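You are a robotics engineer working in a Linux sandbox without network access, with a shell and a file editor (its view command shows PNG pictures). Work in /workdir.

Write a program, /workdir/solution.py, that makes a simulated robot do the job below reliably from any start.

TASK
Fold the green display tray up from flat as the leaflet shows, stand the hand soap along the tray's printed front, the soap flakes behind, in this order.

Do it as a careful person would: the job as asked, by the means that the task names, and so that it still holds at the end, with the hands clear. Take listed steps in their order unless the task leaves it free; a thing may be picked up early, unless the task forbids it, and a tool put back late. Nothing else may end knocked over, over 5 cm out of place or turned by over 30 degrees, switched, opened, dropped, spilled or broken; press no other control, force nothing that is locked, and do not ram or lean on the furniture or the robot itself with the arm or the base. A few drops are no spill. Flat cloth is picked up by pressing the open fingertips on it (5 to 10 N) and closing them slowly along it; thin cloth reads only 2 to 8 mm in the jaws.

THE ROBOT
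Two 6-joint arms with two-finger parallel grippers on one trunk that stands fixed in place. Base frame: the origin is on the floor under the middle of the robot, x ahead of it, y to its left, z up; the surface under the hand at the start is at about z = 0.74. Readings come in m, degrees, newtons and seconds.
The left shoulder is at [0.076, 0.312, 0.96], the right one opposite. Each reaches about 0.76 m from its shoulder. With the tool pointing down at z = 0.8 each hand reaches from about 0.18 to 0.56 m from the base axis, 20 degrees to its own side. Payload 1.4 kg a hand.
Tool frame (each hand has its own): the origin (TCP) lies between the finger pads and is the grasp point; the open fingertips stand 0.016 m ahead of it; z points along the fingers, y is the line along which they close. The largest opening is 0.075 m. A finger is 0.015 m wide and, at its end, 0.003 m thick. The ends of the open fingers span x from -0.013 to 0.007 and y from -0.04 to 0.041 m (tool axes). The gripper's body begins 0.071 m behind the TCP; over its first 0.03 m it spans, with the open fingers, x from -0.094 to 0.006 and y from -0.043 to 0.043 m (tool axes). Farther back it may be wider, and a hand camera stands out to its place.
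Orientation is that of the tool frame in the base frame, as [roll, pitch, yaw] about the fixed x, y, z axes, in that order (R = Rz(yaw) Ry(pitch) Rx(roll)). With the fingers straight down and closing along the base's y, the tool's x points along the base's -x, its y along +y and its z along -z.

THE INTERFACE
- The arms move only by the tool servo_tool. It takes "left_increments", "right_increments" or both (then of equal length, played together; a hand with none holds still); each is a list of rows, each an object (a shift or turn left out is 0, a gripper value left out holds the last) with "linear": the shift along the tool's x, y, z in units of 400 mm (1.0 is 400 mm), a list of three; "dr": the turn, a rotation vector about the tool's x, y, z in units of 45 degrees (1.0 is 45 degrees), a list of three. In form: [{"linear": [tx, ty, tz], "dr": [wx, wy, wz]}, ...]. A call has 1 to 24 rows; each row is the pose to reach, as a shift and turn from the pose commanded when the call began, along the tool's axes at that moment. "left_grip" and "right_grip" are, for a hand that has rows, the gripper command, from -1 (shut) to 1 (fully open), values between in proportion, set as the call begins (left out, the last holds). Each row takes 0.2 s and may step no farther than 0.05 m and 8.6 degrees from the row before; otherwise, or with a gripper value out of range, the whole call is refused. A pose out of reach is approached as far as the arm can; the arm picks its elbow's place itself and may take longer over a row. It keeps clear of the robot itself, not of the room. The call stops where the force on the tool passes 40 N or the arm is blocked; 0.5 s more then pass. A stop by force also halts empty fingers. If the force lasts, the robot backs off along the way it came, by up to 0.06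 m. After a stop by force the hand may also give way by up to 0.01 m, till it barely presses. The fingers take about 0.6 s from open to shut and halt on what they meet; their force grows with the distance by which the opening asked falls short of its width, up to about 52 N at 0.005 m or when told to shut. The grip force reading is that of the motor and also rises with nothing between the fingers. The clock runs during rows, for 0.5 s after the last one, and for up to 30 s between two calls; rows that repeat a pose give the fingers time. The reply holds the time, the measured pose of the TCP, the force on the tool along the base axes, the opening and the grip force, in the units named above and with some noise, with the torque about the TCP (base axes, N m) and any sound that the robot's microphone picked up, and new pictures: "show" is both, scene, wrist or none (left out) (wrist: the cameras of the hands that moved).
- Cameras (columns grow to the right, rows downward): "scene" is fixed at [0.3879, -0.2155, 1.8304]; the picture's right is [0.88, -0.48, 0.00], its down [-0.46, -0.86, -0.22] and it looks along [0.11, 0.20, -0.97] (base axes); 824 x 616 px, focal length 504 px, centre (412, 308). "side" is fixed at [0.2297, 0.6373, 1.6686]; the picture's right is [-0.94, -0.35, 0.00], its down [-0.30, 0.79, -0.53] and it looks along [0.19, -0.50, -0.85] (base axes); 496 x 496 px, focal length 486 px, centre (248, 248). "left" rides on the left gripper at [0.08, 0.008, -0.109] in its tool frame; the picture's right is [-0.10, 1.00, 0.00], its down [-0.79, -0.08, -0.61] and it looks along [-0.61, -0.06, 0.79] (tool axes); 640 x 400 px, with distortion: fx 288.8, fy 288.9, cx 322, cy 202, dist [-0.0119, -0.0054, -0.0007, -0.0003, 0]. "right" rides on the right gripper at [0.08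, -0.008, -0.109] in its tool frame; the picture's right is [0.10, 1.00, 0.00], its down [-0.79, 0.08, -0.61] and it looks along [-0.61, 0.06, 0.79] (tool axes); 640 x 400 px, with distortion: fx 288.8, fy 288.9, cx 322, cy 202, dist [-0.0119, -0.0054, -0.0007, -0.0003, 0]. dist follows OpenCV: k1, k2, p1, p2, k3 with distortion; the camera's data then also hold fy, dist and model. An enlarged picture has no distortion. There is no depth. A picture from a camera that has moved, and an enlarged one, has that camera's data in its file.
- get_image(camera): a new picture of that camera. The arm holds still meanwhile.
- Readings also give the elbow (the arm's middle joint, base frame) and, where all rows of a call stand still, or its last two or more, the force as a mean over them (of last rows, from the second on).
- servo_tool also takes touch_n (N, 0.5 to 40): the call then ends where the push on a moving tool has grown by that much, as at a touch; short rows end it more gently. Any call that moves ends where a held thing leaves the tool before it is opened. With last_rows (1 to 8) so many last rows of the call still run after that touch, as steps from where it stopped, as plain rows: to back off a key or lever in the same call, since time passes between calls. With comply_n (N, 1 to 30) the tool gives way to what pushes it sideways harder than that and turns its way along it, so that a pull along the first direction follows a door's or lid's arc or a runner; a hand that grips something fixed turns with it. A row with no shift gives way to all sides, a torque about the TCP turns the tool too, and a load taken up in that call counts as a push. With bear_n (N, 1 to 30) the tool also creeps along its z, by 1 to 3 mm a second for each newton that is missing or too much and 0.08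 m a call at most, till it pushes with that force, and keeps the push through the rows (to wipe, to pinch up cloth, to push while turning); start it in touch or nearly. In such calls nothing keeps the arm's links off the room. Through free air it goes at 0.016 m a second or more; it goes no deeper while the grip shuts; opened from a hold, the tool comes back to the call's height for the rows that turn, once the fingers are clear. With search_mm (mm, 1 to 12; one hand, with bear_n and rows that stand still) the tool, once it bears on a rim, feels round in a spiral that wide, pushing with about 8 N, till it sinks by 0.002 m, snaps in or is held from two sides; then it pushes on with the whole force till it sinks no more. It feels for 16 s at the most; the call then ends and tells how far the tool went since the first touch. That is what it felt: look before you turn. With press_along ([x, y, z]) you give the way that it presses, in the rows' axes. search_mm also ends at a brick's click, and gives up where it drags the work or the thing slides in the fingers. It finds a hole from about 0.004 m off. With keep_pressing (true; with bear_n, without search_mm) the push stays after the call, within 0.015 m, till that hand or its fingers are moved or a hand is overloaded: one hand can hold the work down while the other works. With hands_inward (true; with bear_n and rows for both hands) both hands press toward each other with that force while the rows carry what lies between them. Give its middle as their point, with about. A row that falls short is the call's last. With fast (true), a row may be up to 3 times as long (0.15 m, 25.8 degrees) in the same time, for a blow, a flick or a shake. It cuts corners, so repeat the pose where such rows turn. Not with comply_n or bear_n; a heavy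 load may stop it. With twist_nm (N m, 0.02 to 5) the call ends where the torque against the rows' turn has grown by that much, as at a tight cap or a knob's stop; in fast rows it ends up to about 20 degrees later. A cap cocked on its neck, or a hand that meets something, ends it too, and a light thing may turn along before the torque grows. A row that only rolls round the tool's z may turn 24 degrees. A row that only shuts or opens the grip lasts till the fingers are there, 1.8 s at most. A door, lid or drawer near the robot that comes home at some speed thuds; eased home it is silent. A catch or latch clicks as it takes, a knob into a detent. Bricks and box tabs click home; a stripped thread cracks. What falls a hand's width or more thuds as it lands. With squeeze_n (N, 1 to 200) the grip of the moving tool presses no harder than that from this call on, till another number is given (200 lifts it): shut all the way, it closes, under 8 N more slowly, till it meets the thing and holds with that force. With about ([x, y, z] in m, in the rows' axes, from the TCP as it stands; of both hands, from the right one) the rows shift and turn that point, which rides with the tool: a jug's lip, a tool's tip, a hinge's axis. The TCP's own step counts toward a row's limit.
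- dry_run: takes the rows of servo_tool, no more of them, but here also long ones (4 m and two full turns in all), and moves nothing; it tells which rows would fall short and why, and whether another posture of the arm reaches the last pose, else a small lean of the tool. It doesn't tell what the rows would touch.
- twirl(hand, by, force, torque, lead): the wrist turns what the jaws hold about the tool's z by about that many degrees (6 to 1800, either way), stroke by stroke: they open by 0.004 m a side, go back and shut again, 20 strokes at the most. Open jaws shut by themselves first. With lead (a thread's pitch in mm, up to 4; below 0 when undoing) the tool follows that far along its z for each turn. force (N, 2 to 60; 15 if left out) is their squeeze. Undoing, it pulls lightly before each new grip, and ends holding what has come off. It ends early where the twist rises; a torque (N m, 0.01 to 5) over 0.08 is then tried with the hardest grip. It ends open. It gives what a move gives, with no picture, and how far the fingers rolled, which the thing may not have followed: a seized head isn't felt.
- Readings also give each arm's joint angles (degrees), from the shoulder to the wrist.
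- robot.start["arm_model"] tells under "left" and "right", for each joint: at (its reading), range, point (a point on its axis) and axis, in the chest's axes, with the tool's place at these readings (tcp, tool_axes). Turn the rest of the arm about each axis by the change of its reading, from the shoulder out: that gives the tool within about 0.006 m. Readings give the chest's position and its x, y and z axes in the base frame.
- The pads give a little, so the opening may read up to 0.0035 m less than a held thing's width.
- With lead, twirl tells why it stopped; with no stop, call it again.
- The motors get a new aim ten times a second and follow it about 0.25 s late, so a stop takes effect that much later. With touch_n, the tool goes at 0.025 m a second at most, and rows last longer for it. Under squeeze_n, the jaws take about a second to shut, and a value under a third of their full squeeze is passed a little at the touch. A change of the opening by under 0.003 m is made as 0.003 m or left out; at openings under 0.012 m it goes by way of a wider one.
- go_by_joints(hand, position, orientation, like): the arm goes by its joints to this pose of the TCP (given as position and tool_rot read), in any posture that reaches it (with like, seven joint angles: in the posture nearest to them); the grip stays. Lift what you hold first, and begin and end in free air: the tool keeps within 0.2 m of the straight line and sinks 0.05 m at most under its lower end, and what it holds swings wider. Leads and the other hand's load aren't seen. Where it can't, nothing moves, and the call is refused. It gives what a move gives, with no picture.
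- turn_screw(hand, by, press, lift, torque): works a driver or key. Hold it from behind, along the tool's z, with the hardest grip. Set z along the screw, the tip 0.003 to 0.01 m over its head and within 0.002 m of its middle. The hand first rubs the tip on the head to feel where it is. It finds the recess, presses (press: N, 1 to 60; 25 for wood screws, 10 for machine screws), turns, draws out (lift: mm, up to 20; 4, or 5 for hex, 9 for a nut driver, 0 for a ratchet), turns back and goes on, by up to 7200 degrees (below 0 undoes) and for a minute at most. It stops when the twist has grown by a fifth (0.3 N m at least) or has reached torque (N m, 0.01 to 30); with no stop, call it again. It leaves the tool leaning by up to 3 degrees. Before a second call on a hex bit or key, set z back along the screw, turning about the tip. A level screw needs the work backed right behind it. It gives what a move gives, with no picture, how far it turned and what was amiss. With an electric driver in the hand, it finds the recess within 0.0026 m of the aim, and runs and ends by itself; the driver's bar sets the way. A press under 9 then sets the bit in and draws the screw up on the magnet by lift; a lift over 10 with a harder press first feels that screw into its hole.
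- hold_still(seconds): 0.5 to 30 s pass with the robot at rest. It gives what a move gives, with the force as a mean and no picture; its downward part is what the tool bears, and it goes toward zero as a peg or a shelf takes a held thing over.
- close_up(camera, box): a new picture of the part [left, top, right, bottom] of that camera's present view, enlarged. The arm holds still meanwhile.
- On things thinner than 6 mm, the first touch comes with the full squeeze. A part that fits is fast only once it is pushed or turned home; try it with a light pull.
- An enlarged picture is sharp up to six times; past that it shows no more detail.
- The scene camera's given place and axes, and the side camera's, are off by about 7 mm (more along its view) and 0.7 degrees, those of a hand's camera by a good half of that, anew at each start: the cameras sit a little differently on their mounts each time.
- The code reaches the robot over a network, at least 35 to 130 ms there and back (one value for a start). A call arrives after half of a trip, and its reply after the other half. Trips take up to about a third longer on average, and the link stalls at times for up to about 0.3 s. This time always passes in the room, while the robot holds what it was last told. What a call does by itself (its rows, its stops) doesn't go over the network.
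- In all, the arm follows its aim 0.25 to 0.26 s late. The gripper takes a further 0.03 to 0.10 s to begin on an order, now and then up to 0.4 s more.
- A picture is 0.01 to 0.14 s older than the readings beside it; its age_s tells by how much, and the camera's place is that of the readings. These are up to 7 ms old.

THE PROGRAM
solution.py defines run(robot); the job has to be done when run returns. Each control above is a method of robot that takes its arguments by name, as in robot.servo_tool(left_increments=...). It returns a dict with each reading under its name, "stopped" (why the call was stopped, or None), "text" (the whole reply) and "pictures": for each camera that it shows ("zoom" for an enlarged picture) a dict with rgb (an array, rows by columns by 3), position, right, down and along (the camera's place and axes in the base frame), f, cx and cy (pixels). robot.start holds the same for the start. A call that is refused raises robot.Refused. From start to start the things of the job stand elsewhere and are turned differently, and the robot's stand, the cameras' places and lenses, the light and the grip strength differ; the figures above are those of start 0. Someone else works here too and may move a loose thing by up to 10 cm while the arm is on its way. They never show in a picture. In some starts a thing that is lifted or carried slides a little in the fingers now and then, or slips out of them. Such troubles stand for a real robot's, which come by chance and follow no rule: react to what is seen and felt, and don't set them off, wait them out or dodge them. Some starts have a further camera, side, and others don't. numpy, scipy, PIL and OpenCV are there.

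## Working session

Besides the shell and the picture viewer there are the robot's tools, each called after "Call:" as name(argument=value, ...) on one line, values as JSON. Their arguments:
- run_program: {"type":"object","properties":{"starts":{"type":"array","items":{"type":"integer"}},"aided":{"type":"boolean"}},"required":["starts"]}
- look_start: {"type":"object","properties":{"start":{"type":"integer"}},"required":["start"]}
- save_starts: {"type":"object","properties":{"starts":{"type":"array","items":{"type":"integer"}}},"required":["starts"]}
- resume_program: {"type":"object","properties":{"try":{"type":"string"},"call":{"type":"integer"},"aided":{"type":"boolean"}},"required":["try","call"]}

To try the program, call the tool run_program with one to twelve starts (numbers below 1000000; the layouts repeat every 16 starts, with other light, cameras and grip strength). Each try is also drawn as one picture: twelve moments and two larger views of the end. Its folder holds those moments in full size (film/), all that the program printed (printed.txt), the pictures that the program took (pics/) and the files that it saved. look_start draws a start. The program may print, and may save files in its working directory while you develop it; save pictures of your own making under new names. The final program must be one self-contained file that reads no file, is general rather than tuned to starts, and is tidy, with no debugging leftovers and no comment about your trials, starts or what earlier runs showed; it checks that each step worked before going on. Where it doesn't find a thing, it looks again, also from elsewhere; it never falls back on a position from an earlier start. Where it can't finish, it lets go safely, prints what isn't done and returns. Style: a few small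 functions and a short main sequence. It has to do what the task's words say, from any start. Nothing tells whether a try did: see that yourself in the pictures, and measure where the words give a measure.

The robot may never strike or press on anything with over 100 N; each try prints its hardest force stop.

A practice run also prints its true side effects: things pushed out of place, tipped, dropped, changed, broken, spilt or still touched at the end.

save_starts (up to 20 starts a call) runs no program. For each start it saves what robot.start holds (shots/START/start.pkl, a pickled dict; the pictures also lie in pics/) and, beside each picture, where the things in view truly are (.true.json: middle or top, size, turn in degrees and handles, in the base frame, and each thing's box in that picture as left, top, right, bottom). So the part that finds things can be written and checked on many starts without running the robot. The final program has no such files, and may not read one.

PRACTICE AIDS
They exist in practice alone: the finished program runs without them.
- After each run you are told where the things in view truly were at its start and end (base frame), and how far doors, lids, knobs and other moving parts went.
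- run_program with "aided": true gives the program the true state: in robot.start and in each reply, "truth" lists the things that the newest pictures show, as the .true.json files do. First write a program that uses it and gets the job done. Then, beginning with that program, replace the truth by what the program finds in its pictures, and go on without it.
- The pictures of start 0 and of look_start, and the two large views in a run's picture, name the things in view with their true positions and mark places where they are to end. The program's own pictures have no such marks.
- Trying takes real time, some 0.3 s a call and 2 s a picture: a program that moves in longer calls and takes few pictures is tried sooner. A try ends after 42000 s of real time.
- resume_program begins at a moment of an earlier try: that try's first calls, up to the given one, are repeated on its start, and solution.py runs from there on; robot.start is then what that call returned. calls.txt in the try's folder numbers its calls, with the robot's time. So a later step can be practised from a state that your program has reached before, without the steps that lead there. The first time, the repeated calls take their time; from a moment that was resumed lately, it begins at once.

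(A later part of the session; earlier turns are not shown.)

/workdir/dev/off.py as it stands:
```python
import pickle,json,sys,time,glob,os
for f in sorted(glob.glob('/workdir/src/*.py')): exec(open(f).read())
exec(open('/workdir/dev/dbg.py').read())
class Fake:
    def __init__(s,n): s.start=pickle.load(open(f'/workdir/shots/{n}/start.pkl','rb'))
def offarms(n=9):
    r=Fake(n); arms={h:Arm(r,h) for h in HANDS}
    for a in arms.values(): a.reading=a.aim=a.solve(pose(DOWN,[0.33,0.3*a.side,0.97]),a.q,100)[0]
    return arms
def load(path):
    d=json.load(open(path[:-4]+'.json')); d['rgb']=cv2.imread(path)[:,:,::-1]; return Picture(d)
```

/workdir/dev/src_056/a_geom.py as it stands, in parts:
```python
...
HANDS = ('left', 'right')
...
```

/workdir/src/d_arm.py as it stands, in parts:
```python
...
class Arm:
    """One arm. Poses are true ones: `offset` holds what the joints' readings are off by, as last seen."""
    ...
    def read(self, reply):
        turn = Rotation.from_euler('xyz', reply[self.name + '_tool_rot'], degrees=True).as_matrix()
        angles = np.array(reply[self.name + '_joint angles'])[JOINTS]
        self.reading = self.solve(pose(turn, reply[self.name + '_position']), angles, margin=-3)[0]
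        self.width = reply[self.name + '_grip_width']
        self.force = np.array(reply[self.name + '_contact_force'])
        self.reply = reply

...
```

Call:
run_program(starts=[1,3,5,6,7,10,12,13], aided=true)

```text
start 1: the program ran to its end; ended at 121 s after 58 calls; force stops 0; side effects: none; picture: runs/060_start1/film.png
truly, at the start (base frame, m): green display tray middle [0.293, 0.048, 0.741], turned -138.0 degrees; hand soap box middle [0.245, 0.416, 0.78], turned -104.0 degrees; hand soap box middle [0.329, 0.279, 0.78], turned -4.0 degrees; hand soap box middle [0.534, 0.371, 0.78], turned 176.0 degrees; soap flakes box middle [0.224, -0.219, 0.802], turned -6.0 degrees; soap flakes box middle [0.421, -0.243, 0.802], turned -35.0 degrees; green display tray left front ear middle [0.332, 0.201, 0.741], turned to 0.0 degrees (shut 90.0, open 0.0); green display tray right back ear middle [0.254, -0.105, 0.741], turned to 0.0 degrees (shut 90.0, open 0.0); green display tray right outer wall middle [0.193, -0.043, 0.741], turned to 0.0 degrees (shut 90.0, open 0.0); green display tray back wall middle [0.353, -0.017, 0.741], turned to 0.0 degrees (shut 90.0, open 0.0); green display tray left outer wall middle [0.393, 0.139, 0.741], turned to 0.0 degrees (shut 90.0, open 0.0); green display tray left wall top middle [0.415, 0.159, 0.741], turned to 0.0 degrees (shut 90.0, open 0.0); green display tray right wall top middle [0.171, -0.063, 0.741], turned to 0.0 degrees (shut 90.0, open 0.0); green display tray left inner wall middle [0.437, 0.179, 0.741], turned to 0.0 degrees (shut 90.0, open 0.0); green display tray right inner wall middle [0.15, -0.083, 0.741], turned to 0.0 degrees (shut 90.0, open 0.0); green display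 tray front wall middle [0.234, 0.113, 0.741], turned to 0.0 degrees (shut 90.0, open 0.0)
truly, at the end (base frame, m): green display tray middle [0.293, 0.048, 0.741], turned -138.0 degrees; hand soap box middle [0.245, 0.416, 0.78], turned -104.0 degrees; hand soap box middle [0.329, 0.279, 0.78], turned -4.0 degrees; hand soap box middle [0.534, 0.371, 0.78], turned 176.0 degrees; soap flakes box middle [0.224, -0.219, 0.802], turned -6.0 degrees; soap flakes box middle [0.421, -0.243, 0.802], turned -35.0 degrees
truly, parts that move: green display tray left front ear turns from 90 (shut) to 0 (open) degrees: 0 at the start, 0 to 0 on the way, 0 at the end; green display tray right back ear turns from 90 (shut) to 0 (open) degrees: 0 at the start, 0 to 0 on the way, 0 at the end; green display tray right outer wall turns from 90 (shut) to 0 (open) degrees: 0 at the start, 0 to 0 on the way, 0 at the end; green display tray back wall turns from 90 (shut) to 0 (open) degrees: 0 at the start, 0 to 0 on the way, 0 at the end; green display tray left outer wall turns from 90 (shut) to 0 (open) degrees: 0 at the start, 0 to 0 on the way, 0 at the end; green display tray left wall top turns from 90 (shut) to 0 (open) degrees: 0 at the start, 0 to 0 on the way, 0 at the end; green display tray right wall top turns from 90 (shut) to 0 (open) degrees: 0 at the start, 0 to 0 on the way, 0 at the end; green display tray left inner wall turns from 90 (shut) to 0 (open) degrees: 0 at the start, 0 to 0 on the way, 0 at the end
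[0.1412 0.6057 0.9736]
[ 0.1408 -0.6107  0.9752]
left 100 [ 16. -18. 124.  62.  66. -61.] 0.0 [0.2649 0.2076 0.962 ]
left 140 [ 47. -32. 129.  61.  93.   7.] 0.0 [0.1841 0.1693 0.9753]
left 170 [ 37.   2. 109.  66.  92.  27.] 0.0 [0.2536 0.1349 0.9521]
left 100 [ 36.   3. 109.  65.  87. -44.] 0.0 [0.2867 0.1637 0.9428]
left 60 [  19.    9.   96.   78.   73. -101.] 0.0 [0.3478 0.1929 0.9704]
right 100 [ 38. -10. 119.  51.  72. -39.] 0.0 [ 0.2649 -0.1116  0.962 ]
right 140 [ 63. -13. 117.  55.  98.  22.] 0.0 [ 0.1841 -0.0733  0.9753]
right 170 [50. 16. 92. 69. 93. 40.] 0.0 [ 0.2536 -0.0389  0.9521]
right 100 [ 49.  17.  93.  67.  88. -31.] 0.0 [ 0.2867 -0.0677  0.9428]
right 60 [ 34.  17.  86.  76.  73. -86.] 0.0 [ 0.3478 -0.0969  0.9704]

start 3: the program ran to its end; ended at 122 s after 59 calls; force stops 0; side effects: none; picture: runs/060_start3/film.png
truly, at the start (base frame, m): green display tray middle [0.453, -0.136, 0.741], turned 52.0 degrees; hand soap box middle [0.331, 0.129, 0.78], turned -178.0 degrees; hand soap box middle [0.495, 0.319, 0.78], turned -72.0 degrees; hand soap box middle [0.412, 0.243, 0.78], turned -175.0 degrees; soap flakes box middle [0.554, -0.442, 0.802], turned -125.0 degrees; soap flakes box middle [0.334, -0.47, 0.802], turned 17.0 degrees; green display tray right back ear middle [0.467, 0.022, 0.741], turned to 0.0 degrees (shut 90.0, open 0.0); green display tray back wall middle [0.384, -0.081, 0.741], turned to 0.0 degrees (shut 90.0, open 0.0); green display tray right outer wall middle [0.537, -0.03, 0.741], turned to 0.0 degrees (shut 90.0, open 0.0); green display tray right wall top middle [0.555, -0.006, 0.741], turned to 0.0 degrees (shut 90.0, open 0.0); green display tray right inner wall middle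 [0.573, 0.017, 0.741], turned to 0.0 degrees (shut 90.0, open 0.0); green display tray left back ear middle [0.303, -0.186, 0.741], turned to 0.0 degrees (shut 90.0, open 0.0); green display tray left inner wall middle [0.332, -0.288, 0.741], turned to 0.0 degrees (shut 90.0, open 0.0); green display tray left wall top middle [0.351, -0.265, 0.741], turned to 0.0 degrees (shut 90.0, open 0.0); green display tray left front ear middle [0.439, -0.293, 0.741], turned to 0.0 degrees (shut 90.0, open 0.0); green display tray right front ear middle [0.603, -0.086, 0.741], turned to 0.0 degrees (shut 90.0, open 0.0)
truly, at the end (base frame, m): green display tray middle [0.453, -0.136, 0.741], turned 52.0 degrees; hand soap box middle [0.331, 0.129, 0.78], turned -178.0 degrees; hand soap box middle [0.495, 0.319, 0.78], turned -72.0 degrees; hand soap box middle [0.412, 0.243, 0.78], turned -175.0 degrees; soap flakes box middle [0.554, -0.442, 0.802], turned -125.0 degrees; soap flakes box middle [0.334, -0.47, 0.802], turned 17.0 degrees; green display tray left inner wall middle [0.332, -0.288, 0.741], turned to 0.0 degrees (shut 90.0, open 0.0); green display tray left wall top middle [0.351, -0.265, 0.741], turned to 0.0 degrees (shut 90.0, open 0.0)
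truly, parts that move: green display tray right back ear turns from 90 (shut) to 0 (open) degrees: 0 at the start, 0 to 0 on the way, 0 at the end; green display tray back wall turns from 90 (shut) to 0 (open) degrees: 0 at the start, 0 to 0 on the way, 0 at the end; green display tray right outer wall turns from 90 (shut) to 0 (open) degrees: 0 at the start, 0 to 0 on the way, 0 at the end; green display tray right wall top turns from 90 (shut) to 0 (open) degrees: 0 at the start, 0 to 0 on the way, 0 at the end; green display tray right inner wall turns from 90 (shut) to 0 (open) degrees: 0 at the start, 0 to 0 on the way, 0 at the end; green display tray left back ear turns from 90 (shut) to 0 (open) degrees: 0 at the start, 0 to 0 on the way, 0 at the end; green display tray left inner wall turns from 90 (shut) to 0 (open) degrees: 0 at the start, 0 to 0 on the way, 0 at the end; green display tray left wall top turns from 90 (shut) to 0 (open) degrees: 0 at the start, 0 to 0 on the way, 0 at the end
[0.1384 0.6119 0.9778]
[ 0.1436 -0.6109  0.9786]
left 100 [ 34.  31.  70.  60.  71. -43.] 0.0 [0.4249 0.0236 0.962 ]
left 140 [48. 23. 78. 57. 93.  8.] 0.0 [ 0.3441 -0.0147  0.9753]
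left 170 [42. 58. 25. 85. 92. 33.] 0.008 [ 0.4127 -0.0481  0.9512]
left 100 [ 42.  59.  23.  85.  88. -38.] 0.008 [ 0.4457 -0.0195  0.942 ]
left 60 [ 32.  57.  23.  85.  73. -85.] 0.012 [0.5062 0.0098 0.9692]
right 100 [ -5.  19.  86.  72.  63. -84.] 0.0 [ 0.4249 -0.2956  0.962 ]
right 140 [  6.  -6. 111.  56.  78. -32.] 0.0 [ 0.3441 -0.2573  0.9753]
right 170 [12. 26. 78. 72. 90.  2.] 0.0 [ 0.4136 -0.2229  0.9521]
right 100 [ 12.  29.  77.  73.  86. -68.] 0.0 [ 0.4467 -0.2517  0.9428]
right 60 [   2.   36.   58.   85.   76. -115.] 0.008 [ 0.5072 -0.2806  0.9696]

start 5: the program ran to its end; ended at 106 s after 51 calls; force stops 0; side effects: none; picture: runs/060_start5/film.png
truly, at the start (base frame, m): green display tray middle [0.484, 0.096, 0.741], turned -95.0 degrees; hand soap box middle [0.556, 0.49, 0.78], turned -2.0 degrees; hand soap box middle [0.672, 0.389, 0.78], turned 81.0 degrees; hand soap box middle [0.625, 0.278, 0.78], turned 4.0 degrees; soap flakes box middle [0.449, -0.255, 0.802], turned -98.0 degrees; soap flakes box middle [0.698, -0.195, 0.802], turned 97.0 degrees; green display tray right front ear middle [0.387, -0.029, 0.741], turned to 0.0 degrees (shut 90.0, open 0.0); green display tray right wall top middle [0.471, -0.068, 0.741], turned to 0.0 degrees (shut 90.0, open 0.0); green display tray front wall middle [0.396, 0.103, 0.741], turned to 0.0 degrees (shut 90.0, open 0.0); green display tray right inner wall middle [0.469, -0.098, 0.741], turned to 0.0 degrees (shut 90.0, open 0.0); green display tray right outer wall middle [0.473, -0.039, 0.741], turned to 0.0 degrees (shut 90.0, open 0.0); green display tray right back ear middle [0.56, -0.042, 0.741], turned to 0.0 degrees (shut 90.0, open 0.0);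 green display tray left front ear middle [0.408, 0.234, 0.741], turned to 0.0 degrees (shut 90.0, open 0.0); green display tray back wall middle [0.572, 0.089, 0.741], turned to 0.0 degrees (shut 90.0, open 0.0); green display tray left inner wall middle [0.499, 0.29, 0.741], turned to 0.0 degrees (shut 90.0, open 0.0); green display tray left outer wall middle [0.495, 0.231, 0.741], turned to 0.0 degrees (shut 90.0, open 0.0)
truly, at the end (base frame, m): green display tray middle [0.484, 0.096, 0.741], turned -95.0 degrees; hand soap box middle [0.556, 0.49, 0.78], turned -2.0 degrees; hand soap box middle [0.672, 0.389, 0.78], turned 81.0 degrees; hand soap box middle [0.625, 0.278, 0.78], turned 4.0 degrees; soap flakes box middle [0.449, -0.255, 0.802], turned -98.0 degrees; soap flakes box middle [0.698, -0.195, 0.802], turned 97.0 degrees
truly, parts that move: green display tray right front ear turns from 90 (shut) to 0 (open) degrees: 0 at the start, 0 to 0 on the way, 0 at the end; green display tray right wall top turns from 90 (shut) to 0 (open) degrees: 0 at the start, 0 to 0 on the way, 0 at the end; green display tray front wall turns from 90 (shut) to 0 (open) degrees: 0 at the start, 0 to 0 on the way, 0 at the end; green display tray right inner wall turns from 90 (shut) to 0 (open) degrees: 0 at the start, 0 to 0 on the way, 0 at the end; green display tray right outer wall turns from 90 (shut) to 0 (open) degrees: 0 at the start, 0 to 0 on the way, 0 at the end; green display tray right back ear turns from 90 (shut) to 0 (open) degrees: 0 at the start, 0 to 0 on the way, 0 at the end; green display tray left front ear turns from 90 (shut) to 0 (open) degrees: 0 at the start, 0 to 0 on the way, 0 at the end; green display tray back wall turns from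 90 (shut) to 0 (open) degrees: 0 at the start, 0 to 0 on the way, 0 at the end
[0.1433 0.608  0.9734]
[ 0.141 -0.607  0.973]
left 100 [  1.  25.  78.  71.  64. -77.] 0.0 [0.4559 0.2556 0.962 ]
left 140 [ 13.   2. 104.  55.  80. -25.] 0.0 [0.3751 0.2173 0.9753]
left 170 [16. 37. 62. 78. 90.  6.] 0.0 [0.4446 0.1829 0.9521]
left 100 [ 16.  39.  60.  79.  86. -64.] 0.0 [0.4777 0.2117 0.9428]
left 60 [   7.   43.   47.   85.   75. -112.] 0.01 [0.5378 0.2408 0.9694]
right 100 [ 27.  33.  66.  64.  69. -50.] 0.0 [ 0.4559 -0.0636  0.962 ]
right 140 [41. 22. 80. 56. 90.  1.] 0.0 [ 0.3751 -0.0253  0.9753]
right 170 [37. 57. 25. 85. 92. 27.] 0.008 [0.4436 0.0083 0.9513]
right 100 [ 37.  59.  24.  85.  88. -44.] 0.008 [ 0.4767 -0.0204  0.942 ]
right 60 [ 27.  57.  22.  85.  73. -91.] 0.014 [ 0.5368 -0.0497  0.9691]

start 6: the program ran to its end; ended at 120 s after 57 calls; force stops 0; side effects: none; picture: runs/060_start6/film.png
truly, at the start (base frame, m): green display tray middle [0.416, 0.005, 0.741], turned 102.0 degrees; hand soap box middle [0.399, 0.408, 0.78], turned -163.0 degrees; hand soap box middle [0.348, 0.308, 0.78], turned -81.0 degrees; hand soap box middle [0.601, 0.106, 0.78], turned 93.0 degrees; soap flakes box middle [0.311, -0.308, 0.802], turned -142.0 degrees; soap flakes box middle [0.439, -0.339, 0.802], turned 2.0 degrees; green display tray left back ear middle [0.358, -0.142, 0.741], turned to 0.0 degrees (shut 90.0, open 0.0); green display tray right back ear middle [0.305, 0.117, 0.741], turned to 0.0 degrees (shut 90.0, open 0.0); green display tray back wall middle [0.33, -0.013, 0.741], turned to 0.0 degrees (shut 90.0, open 0.0); green display tray left outer wall middle [0.444, -0.127, 0.741], turned to 0.0 degrees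 (shut 90.0, open 0.0); green display tray right outer wall middle [0.389, 0.137, 0.741], turned to 0.0 degrees (shut 90.0, open 0.0); green display tray right wall top middle [0.383, 0.167, 0.741], turned to 0.0 degrees (shut 90.0, open 0.0); green display tray left wall top middle [0.45, -0.156, 0.741], turned to 0.0 degrees (shut 90.0, open 0.0); green display tray right inner wall middle [0.377, 0.195, 0.741], turned to 0.0 degrees (shut 90.0, open 0.0); green display tray left inner wall middle [0.455, -0.185, 0.741], turned to 0.0 degrees (shut 90.0, open 0.0); green display tray right front ear middle [0.475, 0.152, 0.741], turned to 0.0 degrees (shut 90.0, open 0.0)
truly, at the end (base frame, m): green display tray middle [0.416, 0.005, 0.741], turned 102.0 degrees; hand soap box middle [0.399, 0.408, 0.78], turned -163.0 degrees; hand soap box middle [0.348, 0.308, 0.78], turned -81.0 degrees; hand soap box middle [0.601, 0.106, 0.78], turned 93.0 degrees; soap flakes box middle [0.311, -0.308, 0.802], turned -142.0 degrees; soap flakes box middle [0.439, -0.339, 0.802], turned 2.0 degrees
truly, parts that move: green display tray left back ear turns from 90 (shut) to 0 (open) degrees: 0 at the start, 0 to 0 on the way, 0 at the end; green display tray right back ear turns from 90 (shut) to 0 (open) degrees: 0 at the start, 0 to 0 on the way, 0 at the end; green display tray back wall turns from 90 (shut) to 0 (open) degrees: 0 at the start, 0 to 0 on the way, 0 at the end; green display tray left outer wall turns from 90 (shut) to 0 (open) degrees: 0 at the start, 0 to 0 on the way, 0 at the end; green display tray right outer wall turns from 90 (shut) to 0 (open) degrees: 0 at the start, 0 to 0 on the way, 0 at the end; green display tray right wall top turns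 from 90 (shut) to 0 (open) degrees: 0 at the start, 0 to 0 on the way, 0 at the end; green display tray left wall top turns from 90 (shut) to 0 (open) degrees: 0 at the start, 0 to 0 on the way, 0 at the end; green display tray right inner wall turns from 90 (shut) to 0 (open) degrees: 0 at the start, 0 to 0 on the way, 0 at the end
[0.1392 0.6053 0.9751]
[ 0.1374 -0.6076  0.9729]
left 100 [ 17.  10.  97.  59.  66. -60.] 0.0 [0.3879 0.1646 0.962 ]
left 140 [ 35.  -4. 110.  52.  88.  -5.] 0.0 [0.3071 0.1263 0.9753]
left 170 [31. 30. 73. 74. 91. 21.] 0.0 [0.3766 0.0919 0.9521]
left 100 [ 31.  31.  72.  74.  87. -49.] 0.0 [0.4097 0.1207 0.9428]
left 60 [  19.   36.   58.   85.   74. -100.] 0.004 [0.4705 0.1499 0.97  ]
right 100 [ 19.  11.  97.  59.  67. -58.] 0.0 [ 0.3879 -0.1546  0.962 ]
right 140 [ 36.  -3. 109.  52.  89.  -3.] 0.0 [ 0.3071 -0.1163  0.9753]
right 170 [33. 31. 70. 75. 92. 23.] 0.0 [ 0.3766 -0.0819  0.9521]
right 100 [ 32.  33.  70.  74.  87. -48.] 0.0 [ 0.4097 -0.1107  0.9428]
right 60 [ 21.  37.  56.  85.  73. -99.] 0.004 [ 0.4705 -0.1399  0.97  ]

start 7: the program ran to its end; ended at 115 s after 57 calls; force stops 0; side effects: none; picture: runs/060_start7/film.png
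truly, at the start (base frame, m): green display tray middle [0.408, -0.085, 0.741], turned 93.0 degrees; hand soap box middle [0.293, 0.231, 0.78], turned 80.0 degrees; hand soap box middle [0.393, 0.282, 0.78], turned 0.0 degrees; hand soap box middle [0.54, 0.243, 0.78], turned 36.0 degrees; soap flakes box middle [0.334, -0.37, 0.802], turned 8.0 degrees; soap flakes box middle [0.553, -0.313, 0.802], turned -80.0 degrees; green display tray left back ear middle [0.329, -0.222, 0.741], turned to 0.0 degrees (shut 90.0, open 0.0); green display tray left wall top middle [0.417, -0.249, 0.741], turned to 0.0 degrees (shut 90.0, open 0.0); green display tray left outer wall middle [0.416, -0.219, 0.741], turned to 0.0 degrees (shut 90.0, open 0.0); green display tray left inner wall middle [0.419, -0.279, 0.741], turned to 0.0 degrees (shut 90.0, open 0.0); green display tray right back ear middle [0.313, 0.042, 0.741], turned to 0.0 degrees (shut 90.0, open 0.0); green display tray right wall top middle [0.398, 0.08, 0.741], turned to 0.0 degrees (shut 90.0, open 0.0); green display tray right inner wall middle [0.396, 0.109, 0.741], turned to 0.0 degrees (shut 90.0, open 0.0); green display tray right outer wall middle [0.399, 0.05, 0.741], turned to 0.0 degrees (shut 90.0, open 0.0); green display tray back wall middle [0.32, -0.09, 0.741], turned to 0.0 degrees (shut 90.0, open 0.0); green display tray left front ear middle [0.502, -0.211, 0.741], turned to 0.0 degrees (shut 90.0, open 0.0)
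truly, at the end (base frame, m): green display tray middle [0.408, -0.085, 0.741], turned 93.0 degrees; hand soap box middle [0.293, 0.231, 0.78], turned 80.0 degrees; hand soap box middle [0.393, 0.282, 0.78], turned 0.0 degrees; hand soap box middle [0.54, 0.243, 0.78], turned 36.0 degrees; soap flakes box middle [0.334, -0.37, 0.802], turned 8.0 degrees; soap flakes box middle [0.553, -0.313, 0.802], turned -80.0 degrees
truly, parts that move: green display tray left back ear turns from 90 (shut) to 0 (open) degrees: 0 at the start, 0 to 0 on the way, 0 at the end; green display tray left wall top turns from 90 (shut) to 0 (open) degrees: 0 at the start, 0 to 0 on the way, 0 at the end; green display tray left outer wall turns from 90 (shut) to 0 (open) degrees: 0 at the start, 0 to 0 on the way, 0 at the end; green display tray left inner wall turns from 90 (shut) to 0 (open) degrees: 0 at the start, 0 to 0 on the way, 0 at the end; green display tray right back ear turns from 90 (shut) to 0 (open) degrees: 0 at the start, 0 to 0 on the way, 0 at the end; green display tray right wall top turns from 90 (shut) to 0 (open) degrees: 0 at the start, 0 to 0 on the way, 0 at the end; green display tray right inner wall turns from 90 (shut) to 0 (open) degrees: 0 at the start, 0 to 0 on the way, 0 at the end; green display tray right outer wall turns from 90 (shut) to 0 (open) degrees: 0 at the start, 0 to 0 on the way, 0 at the end
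[0.1397 0.6119 0.9735]
[ 0.1378 -0.6134  0.9771]
left 100 [ 31.  16.  91.  55.  70. -46.] 0.0 [0.3799 0.0746 0.962 ]
left 140 [48.  8. 98. 53. 93.  8.] 0.0 [0.2991 0.0363 0.9753]
left 170 [42. 44. 49. 83. 92. 32.] 0.0 [0.3686 0.0019 0.9521]
left 100 [ 41.  45.  50.  82.  87. -39.] 0.0 [0.4017 0.0307 0.9428]
left 60 [ 30.  43.  46.  85.  73. -89.] 0.005 [0.4623 0.0601 0.9699]
right 100 [  4.   7. 101.  65.  64. -75.] 0.0 [ 0.3799 -0.2446  0.962 ]
right 140 [ 20. -14. 118.  55.  83. -19.] 0.0 [ 0.2991 -0.2063  0.9753]
right 170 [21. 20. 87. 69. 91. 11.] 0.0 [ 0.3686 -0.1719  0.9521]
right 100 [ 21.  22.  87.  70.  87. -59.] 0.0 [ 0.4017 -0.2007  0.9428]
right 60 [   9.   30.   67.   85.   74. -111.] 0.003 [ 0.4626 -0.2299  0.97  ]

start 10: the program ran to its end; ended at 120 s after 57 calls; force stops 0; side effects: none; picture: runs/060_start10/film.png
truly, at the start (base frame, m): green display tray middle [0.355, 0.002, 0.741], turned 105.0 degrees; hand soap box middle [0.447, 0.439, 0.78], turned -80.0 degrees; hand soap box middle [0.263, 0.311, 0.78], turned 17.0 degrees; hand soap box middle [0.411, 0.234, 0.78], turned 113.0 degrees; soap flakes box middle [0.563, -0.036, 0.802], turned 62.0 degrees; soap flakes box middle [0.333, -0.319, 0.802], turned -144.0 degrees; green display tray left inner wall middle [0.405, -0.186, 0.741], turned to 0.0 degrees (shut 90.0, open 0.0); green display tray left wall top middle [0.397, -0.157, 0.741], turned to 0.0 degrees (shut 90.0, open 0.0); green display tray left back ear middle [0.305, -0.148, 0.741], turned to 0.0 degrees (shut 90.0, open 0.0); green display tray left outer wall middle [0.39, -0.128, 0.741], turned to 0.0 degrees (shut 90.0, open 0.0); green display tray right inner wall middle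 [0.306, 0.19, 0.741], turned to 0.0 degrees (shut 90.0, open 0.0); green display tray right wall top middle [0.313, 0.162, 0.741], turned to 0.0 degrees (shut 90.0, open 0.0); green display tray left front ear middle [0.473, -0.103, 0.741], turned to 0.0 degrees (shut 90.0, open 0.0)
truly, at the end (base frame, m): green display tray middle [0.355, 0.002, 0.741], turned 105.0 degrees; hand soap box middle [0.447, 0.439, 0.78], turned -80.0 degrees; hand soap box middle [0.263, 0.311, 0.78], turned 17.0 degrees; hand soap box middle [0.411, 0.234, 0.78], turned 113.0 degrees; soap flakes box middle [0.563, -0.036, 0.802], turned 62.0 degrees; soap flakes box middle [0.333, -0.319, 0.802], turned -144.0 degrees
truly, parts that move: green display tray left inner wall turns from 90 (shut) to 0 (open) degrees: 0 at the start, 0 to 0 on the way, 0 at the end; green display tray left wall top turns from 90 (shut) to 0 (open) degrees: 0 at the start, 0 to 0 on the way, 0 at the end; green display tray left back ear turns from 90 (shut) to 0 (open) degrees: 0 at the start, 0 to 0 on the way, 0 at the end; green display tray left outer wall turns from 90 (shut) to 0 (open) degrees: 0 at the start, 0 to 0 on the way, 0 at the end; green display tray right inner wall turns from 90 (shut) to 0 (open) degrees: 0 at the start, 0 to 0 on the way, 0 at the end; green display tray right wall top turns from 90 (shut) to 0 (open) degrees: 0 at the start, 0 to 0 on the way, 0 at the end; green display tray left front ear turns from 90 (shut) to 0 (open) degrees: 0 at the start, 0 to 0 on the way, 0 at the end; green display tray right front ear turns from 90 (shut) to 0 (open) degrees: 0 at the start, 0 to 0 on the way, 0 at the end
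[0.1439 0.6091 0.9732]
[ 0.1407 -0.6066  0.972 ]
left 100 [ 22.  -2. 111.  56.  67. -55.] 0.0 [0.3269 0.1616 0.962 ]
left 140 [ 44. -14. 118.  54.  91.   4.] 0.0 [0.2461 0.1233 0.9753]
left 170 [37. 18. 89. 69. 92. 27.] 0.0 [0.3156 0.0889 0.9521]
left 100 [ 36.  20.  89.  68.  87. -44.] 0.0 [0.3487 0.1177 0.9428]
left 60 [ 23.  26.  74.  83.  73. -98.] 0.0 [0.4098 0.1469 0.9704]
right 100 [ 22.  -2. 111.  56.  67. -55.] 0.0 [ 0.3269 -0.1576  0.962 ]
right 140 [ 45. -14. 118.  54.  92.   4.] 0.0 [ 0.2461 -0.1193  0.9753]
right 170 [37. 19. 88. 69. 92. 27.] 0.0 [ 0.3156 -0.0849  0.9521]
right 100 [ 37.  20.  89.  68.  87. -43.] 0.0 [ 0.3487 -0.1137  0.9428]
right 60 [ 23.  26.  74.  83.  73. -97.] 0.0 [ 0.4098 -0.1429  0.9704]

start 12: the program ran to its end; ended at 112 s after 57 calls; force stops 0; side effects: none; picture: runs/060_start12/film.png
truly, at the start (base frame, m): green display tray middle [0.451, -0.103, 0.741], turned 107.0 degrees; hand soap box middle [0.424, 0.277, 0.78], turned -45.0 degrees; hand soap box middle [0.553, 0.211, 0.78], turned 27.0 degrees; hand soap box middle [0.559, 0.118, 0.78], turned -78.0 degrees; soap flakes box middle [0.478, -0.506, 0.802], turned -36.0 degrees; soap flakes box middle [0.543, -0.374, 0.802], turned -57.0 degrees; green display tray left back ear middle [0.407, -0.255, 0.741], turned to 0.0 degrees (shut 90.0, open 0.0); green display tray right inner wall middle [0.394, 0.083, 0.741], turned to 0.0 degrees (shut 90.0, open 0.0); green display tray left inner wall middle [0.508, -0.289, 0.741], turned to 0.0 degrees (shut 90.0, open 0.0); green display tray right wall top middle [0.403, 0.055, 0.741], turned to 0.0 degrees (shut 90.0, open 0.0)
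truly, at the end (base frame, m): green display tray middle [0.451, -0.103, 0.741], turned 107.0 degrees; hand soap box middle [0.424, 0.277, 0.78], turned -45.0 degrees; hand soap box middle [0.553, 0.211, 0.78], turned 27.0 degrees; hand soap box middle [0.559, 0.118, 0.78], turned -78.0 degrees; soap flakes box middle [0.478, -0.506, 0.802], turned -36.0 degrees; soap flakes box middle [0.543, -0.374, 0.802], turned -57.0 degrees
truly, parts that move: green display tray left back ear turns from 90 (shut) to 0 (open) degrees: 0 at the start, 0 to 0 on the way, 0 at the end; green display tray right inner wall turns from 90 (shut) to 0 (open) degrees: 0 at the start, 0 to 0 on the way, 0 at the end; green display tray left inner wall turns from 90 (shut) to 0 (open) degrees: 0 at the start, 0 to 0 on the way, 0 at the end; green display tray right wall top turns from 90 (shut) to 0 (open) degrees: 0 at the start, 0 to 0 on the way, 0 at the end; green display tray right front ear turns from 90 (shut) to 0 (open) degrees: 0 at the start, 0 to 0 on the way, 0 at the end; green display tray right outer wall turns from 90 (shut) to 0 (open) degrees: 0 at the start, 0 to 0 on the way, 0 at the end; green display tray right back ear turns from 90 (shut) to 0 (open) degrees: 0 at the start, 0 to 0 on the way, 0 at the end; green display tray front wall turns from 90 (shut) to 0 (open) degrees: 0 at the start, 0 to 0 on the way, 0 at the end
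[0.1424 0.6101 0.9734]
[ 0.1442 -0.6062  0.974 ]
left 100 [ 30.  26.  77.  59.  70. -47.] 0.0 [0.4229 0.0566 0.962 ]
left 140 [45. 17. 86. 55. 92.  5.] 0.0 [0.3421 0.0183 0.9753]
left 170 [40. 53. 33. 85. 92. 30.] 0.005 [ 0.4111 -0.0156  0.9516]
left 100 [ 39.  55.  32.  85.  88. -41.] 0.005 [0.4442 0.0131 0.9423]
left 60 [ 29.  52.  31.  85.  73. -89.] 0.01 [0.5046 0.0424 0.9694]
right 100 [  0.  17.  88.  69.  63. -79.] 0.0 [ 0.4229 -0.2626  0.962 ]
right 140 [ 13.  -5. 111.  55.  80. -25.] 0.0 [ 0.3421 -0.2243  0.9753]
right 170 [17. 28. 76. 73. 90.  7.] 0.0 [ 0.4116 -0.1899  0.9521]
right 100 [ 16.  30.  74.  74.  86. -64.] 0.0 [ 0.4447 -0.2187  0.9428]
right 60 [   6.   37.   57.   85.   75. -113.] 0.007 [ 0.5052 -0.2478  0.9696]

start 13: the program ran to its end; ended at 114 s after 54 calls; force stops 0; side effects: none; picture: runs/060_start13/film.png
truly, at the start (base frame, m): green display tray middle [0.462, 0.059, 0.741], turned -24.0 degrees; hand soap box middle [0.632, 0.325, 0.78], turned 54.0 degrees; hand soap box middle [0.399, 0.346, 0.78], turned -80.0 degrees; hand soap box middle [0.516, 0.289, 0.78], turned -154.0 degrees; soap flakes box middle [0.387, -0.252, 0.802], turned 140.0 degrees; soap flakes box middle [0.71, -0.388, 0.802], turned 78.0 degrees; green display tray front wall middle [0.426, -0.022, 0.741], turned to 0.0 degrees (shut 90.0, open 0.0); green display tray left front ear middle [0.306, 0.034, 0.741], turned to 0.0 degrees (shut 90.0, open 0.0); green display tray left outer wall middle [0.339, 0.114, 0.741], turned to 0.0 degrees (shut 90.0, open 0.0); green display tray right front ear middle [0.547, -0.075, 0.741], turned to 0.0 degrees (shut 90.0, open 0.0); green display tray left wall top middle [0.311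, 0.126, 0.741], turned to -0.0 degrees (shut 90.0, open 0.0); green display tray left inner wall middle [0.285, 0.138, 0.741], turned to -0.0 degrees (shut 90.0, open 0.0); green display tray right outer wall middle [0.585, 0.003, 0.741], turned to 0.0 degrees (shut 90.0, open 0.0); green display tray left back ear middle [0.377, 0.192, 0.741], turned to 0.0 degrees (shut 90.0, open 0.0); green display tray back wall middle [0.498, 0.139, 0.741], turned to 0.0 degrees (shut 90.0, open 0.0); green display tray right wall top middle [0.612, -0.009, 0.741], turned to 0.0 degrees (shut 90.0, open 0.0)
truly, at the end (base frame, m): green display tray middle [0.462, 0.059, 0.741], turned -24.0 degrees; hand soap box middle [0.632, 0.325, 0.78], turned 54.0 degrees; hand soap box middle [0.399, 0.346, 0.78], turned -80.0 degrees; hand soap box middle [0.516, 0.289, 0.78], turned -154.0 degrees; soap flakes box middle [0.387, -0.252, 0.802], turned 140.0 degrees; soap flakes box middle [0.71, -0.388, 0.802], turned 78.0 degrees
truly, parts that move: green display tray front wall turns from 90 (shut) to 0 (open) degrees: 0 at the start, 0 to 0 on the way, 0 at the end; green display tray left front ear turns from 90 (shut) to 0 (open) degrees: 0 at the start, 0 to 0 on the way, 0 at the end; green display tray left outer wall turns from 90 (shut) to 0 (open) degrees: 0 at the start, 0 to 0 on the way, 0 at the end; green display tray right front ear turns from 90 (shut) to 0 (open) degrees: 0 at the start, 0 to 0 on the way, 0 at the end; green display tray left wall top turns from 90 (shut) to 0 (open) degrees: -0 at the start, -0 to -0 on the way, -0 at the end; green display tray left inner wall turns from 90 (shut) to 0 (open) degrees: -0 at the start, -0 to -0 on the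 way, -0 at the end; green display tray right outer wall turns from 90 (shut) to 0 (open) degrees: 0 at the start, 0 to 0 on the way, 0 at the end; green display tray left back ear turns from 90 (shut) to 0 (open) degrees: 0 at the start, 0 to 0 on the way, 0 at the end
[0.1432 0.6077 0.9734]
[ 0.1363 -0.605   0.9733]
left 100 [  7.  19.  86.  66.  64. -71.] 0.0 [0.4339 0.2186 0.962 ]
left 140 [ 21.  -1. 106.  53.  83. -18.] 0.0 [0.3531 0.1803 0.9753]
left 170 [22. 34. 66. 76. 91. 12.] 0.0 [0.4226 0.1459 0.9521]
left 100 [ 21.  36.  65.  77.  87. -59.] 0.0 [0.4557 0.1747 0.9428]
left 60 [  11.   40.   51.   85.   74. -108.] 0.008 [0.5161 0.2039 0.9696]
right 100 [ 24.  25.  79.  61.  68. -53.] 0.0 [ 0.4339 -0.1006  0.962 ]
right 140 [39. 12. 92. 53. 90. -1.] 0.0 [ 0.3531 -0.0623  0.9753]
right 170 [35. 50. 39. 85. 92. 25.] 0.002 [ 0.4224 -0.0281  0.9518]
right 100 [ 35.  52.  38.  85.  87. -46.] 0.002 [ 0.4554 -0.0568  0.9426]
right 60 [ 25.  49.  36.  85.  73. -94.] 0.01 [ 0.5157 -0.0862  0.9694]
```

```bash
cd /workdir; cat >> dev/off.py <<'E'
def data(n):
    D=pickle.load(open(sorted(glob.glob(f'/workdir/runs/*_start{n}/data.pkl'))[-1],'rb'))
    class R: start=D['start']
    return D,{h:Arm(R,h) for h in HANDS}
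def sheet(ims,cols,scale,out='/workdir/v/a.png'):
    h=max(i.shape[0] for i in ims); w=max(i.shape[1] for i in ims)
    ims=[np.pad(np.asarray(i).clip(0,255).astype(np.uint8),((0,h-i.shape[0]),(0,w-i.shape[1]),(0,0))) for i in ims]
    ims+=[ims[0]*0]*(-len(ims)%cols)
    M=np.vstack([np.hstack(ims[k:k+cols]) for k in range(0,len(ims),cols)])
    cv2.imwrite(out,cv2.resize(M,None,fx=scale,fy=scale,interpolation=cv2.INTER_AREA)[...,::-1])
STARTS=(1,3,5,6,7,10,12,13)
E
python3 - <<'E'
exec(open('/workdir/dev/off.py').read())
sheet([[v for v in data(n)[0]['views'] if v['cam']=='scene'][0]['pic']['rgb'] for n in STARTS],4,0.5)
sheet([v['pic']['rgb'] for v in data(6)[0]['views'] if v['cam']=='left' or v['tag'] in('over','near')][:16],4,0.6,'/workdir/v/b.png')
E
```

```text
(no output)
```

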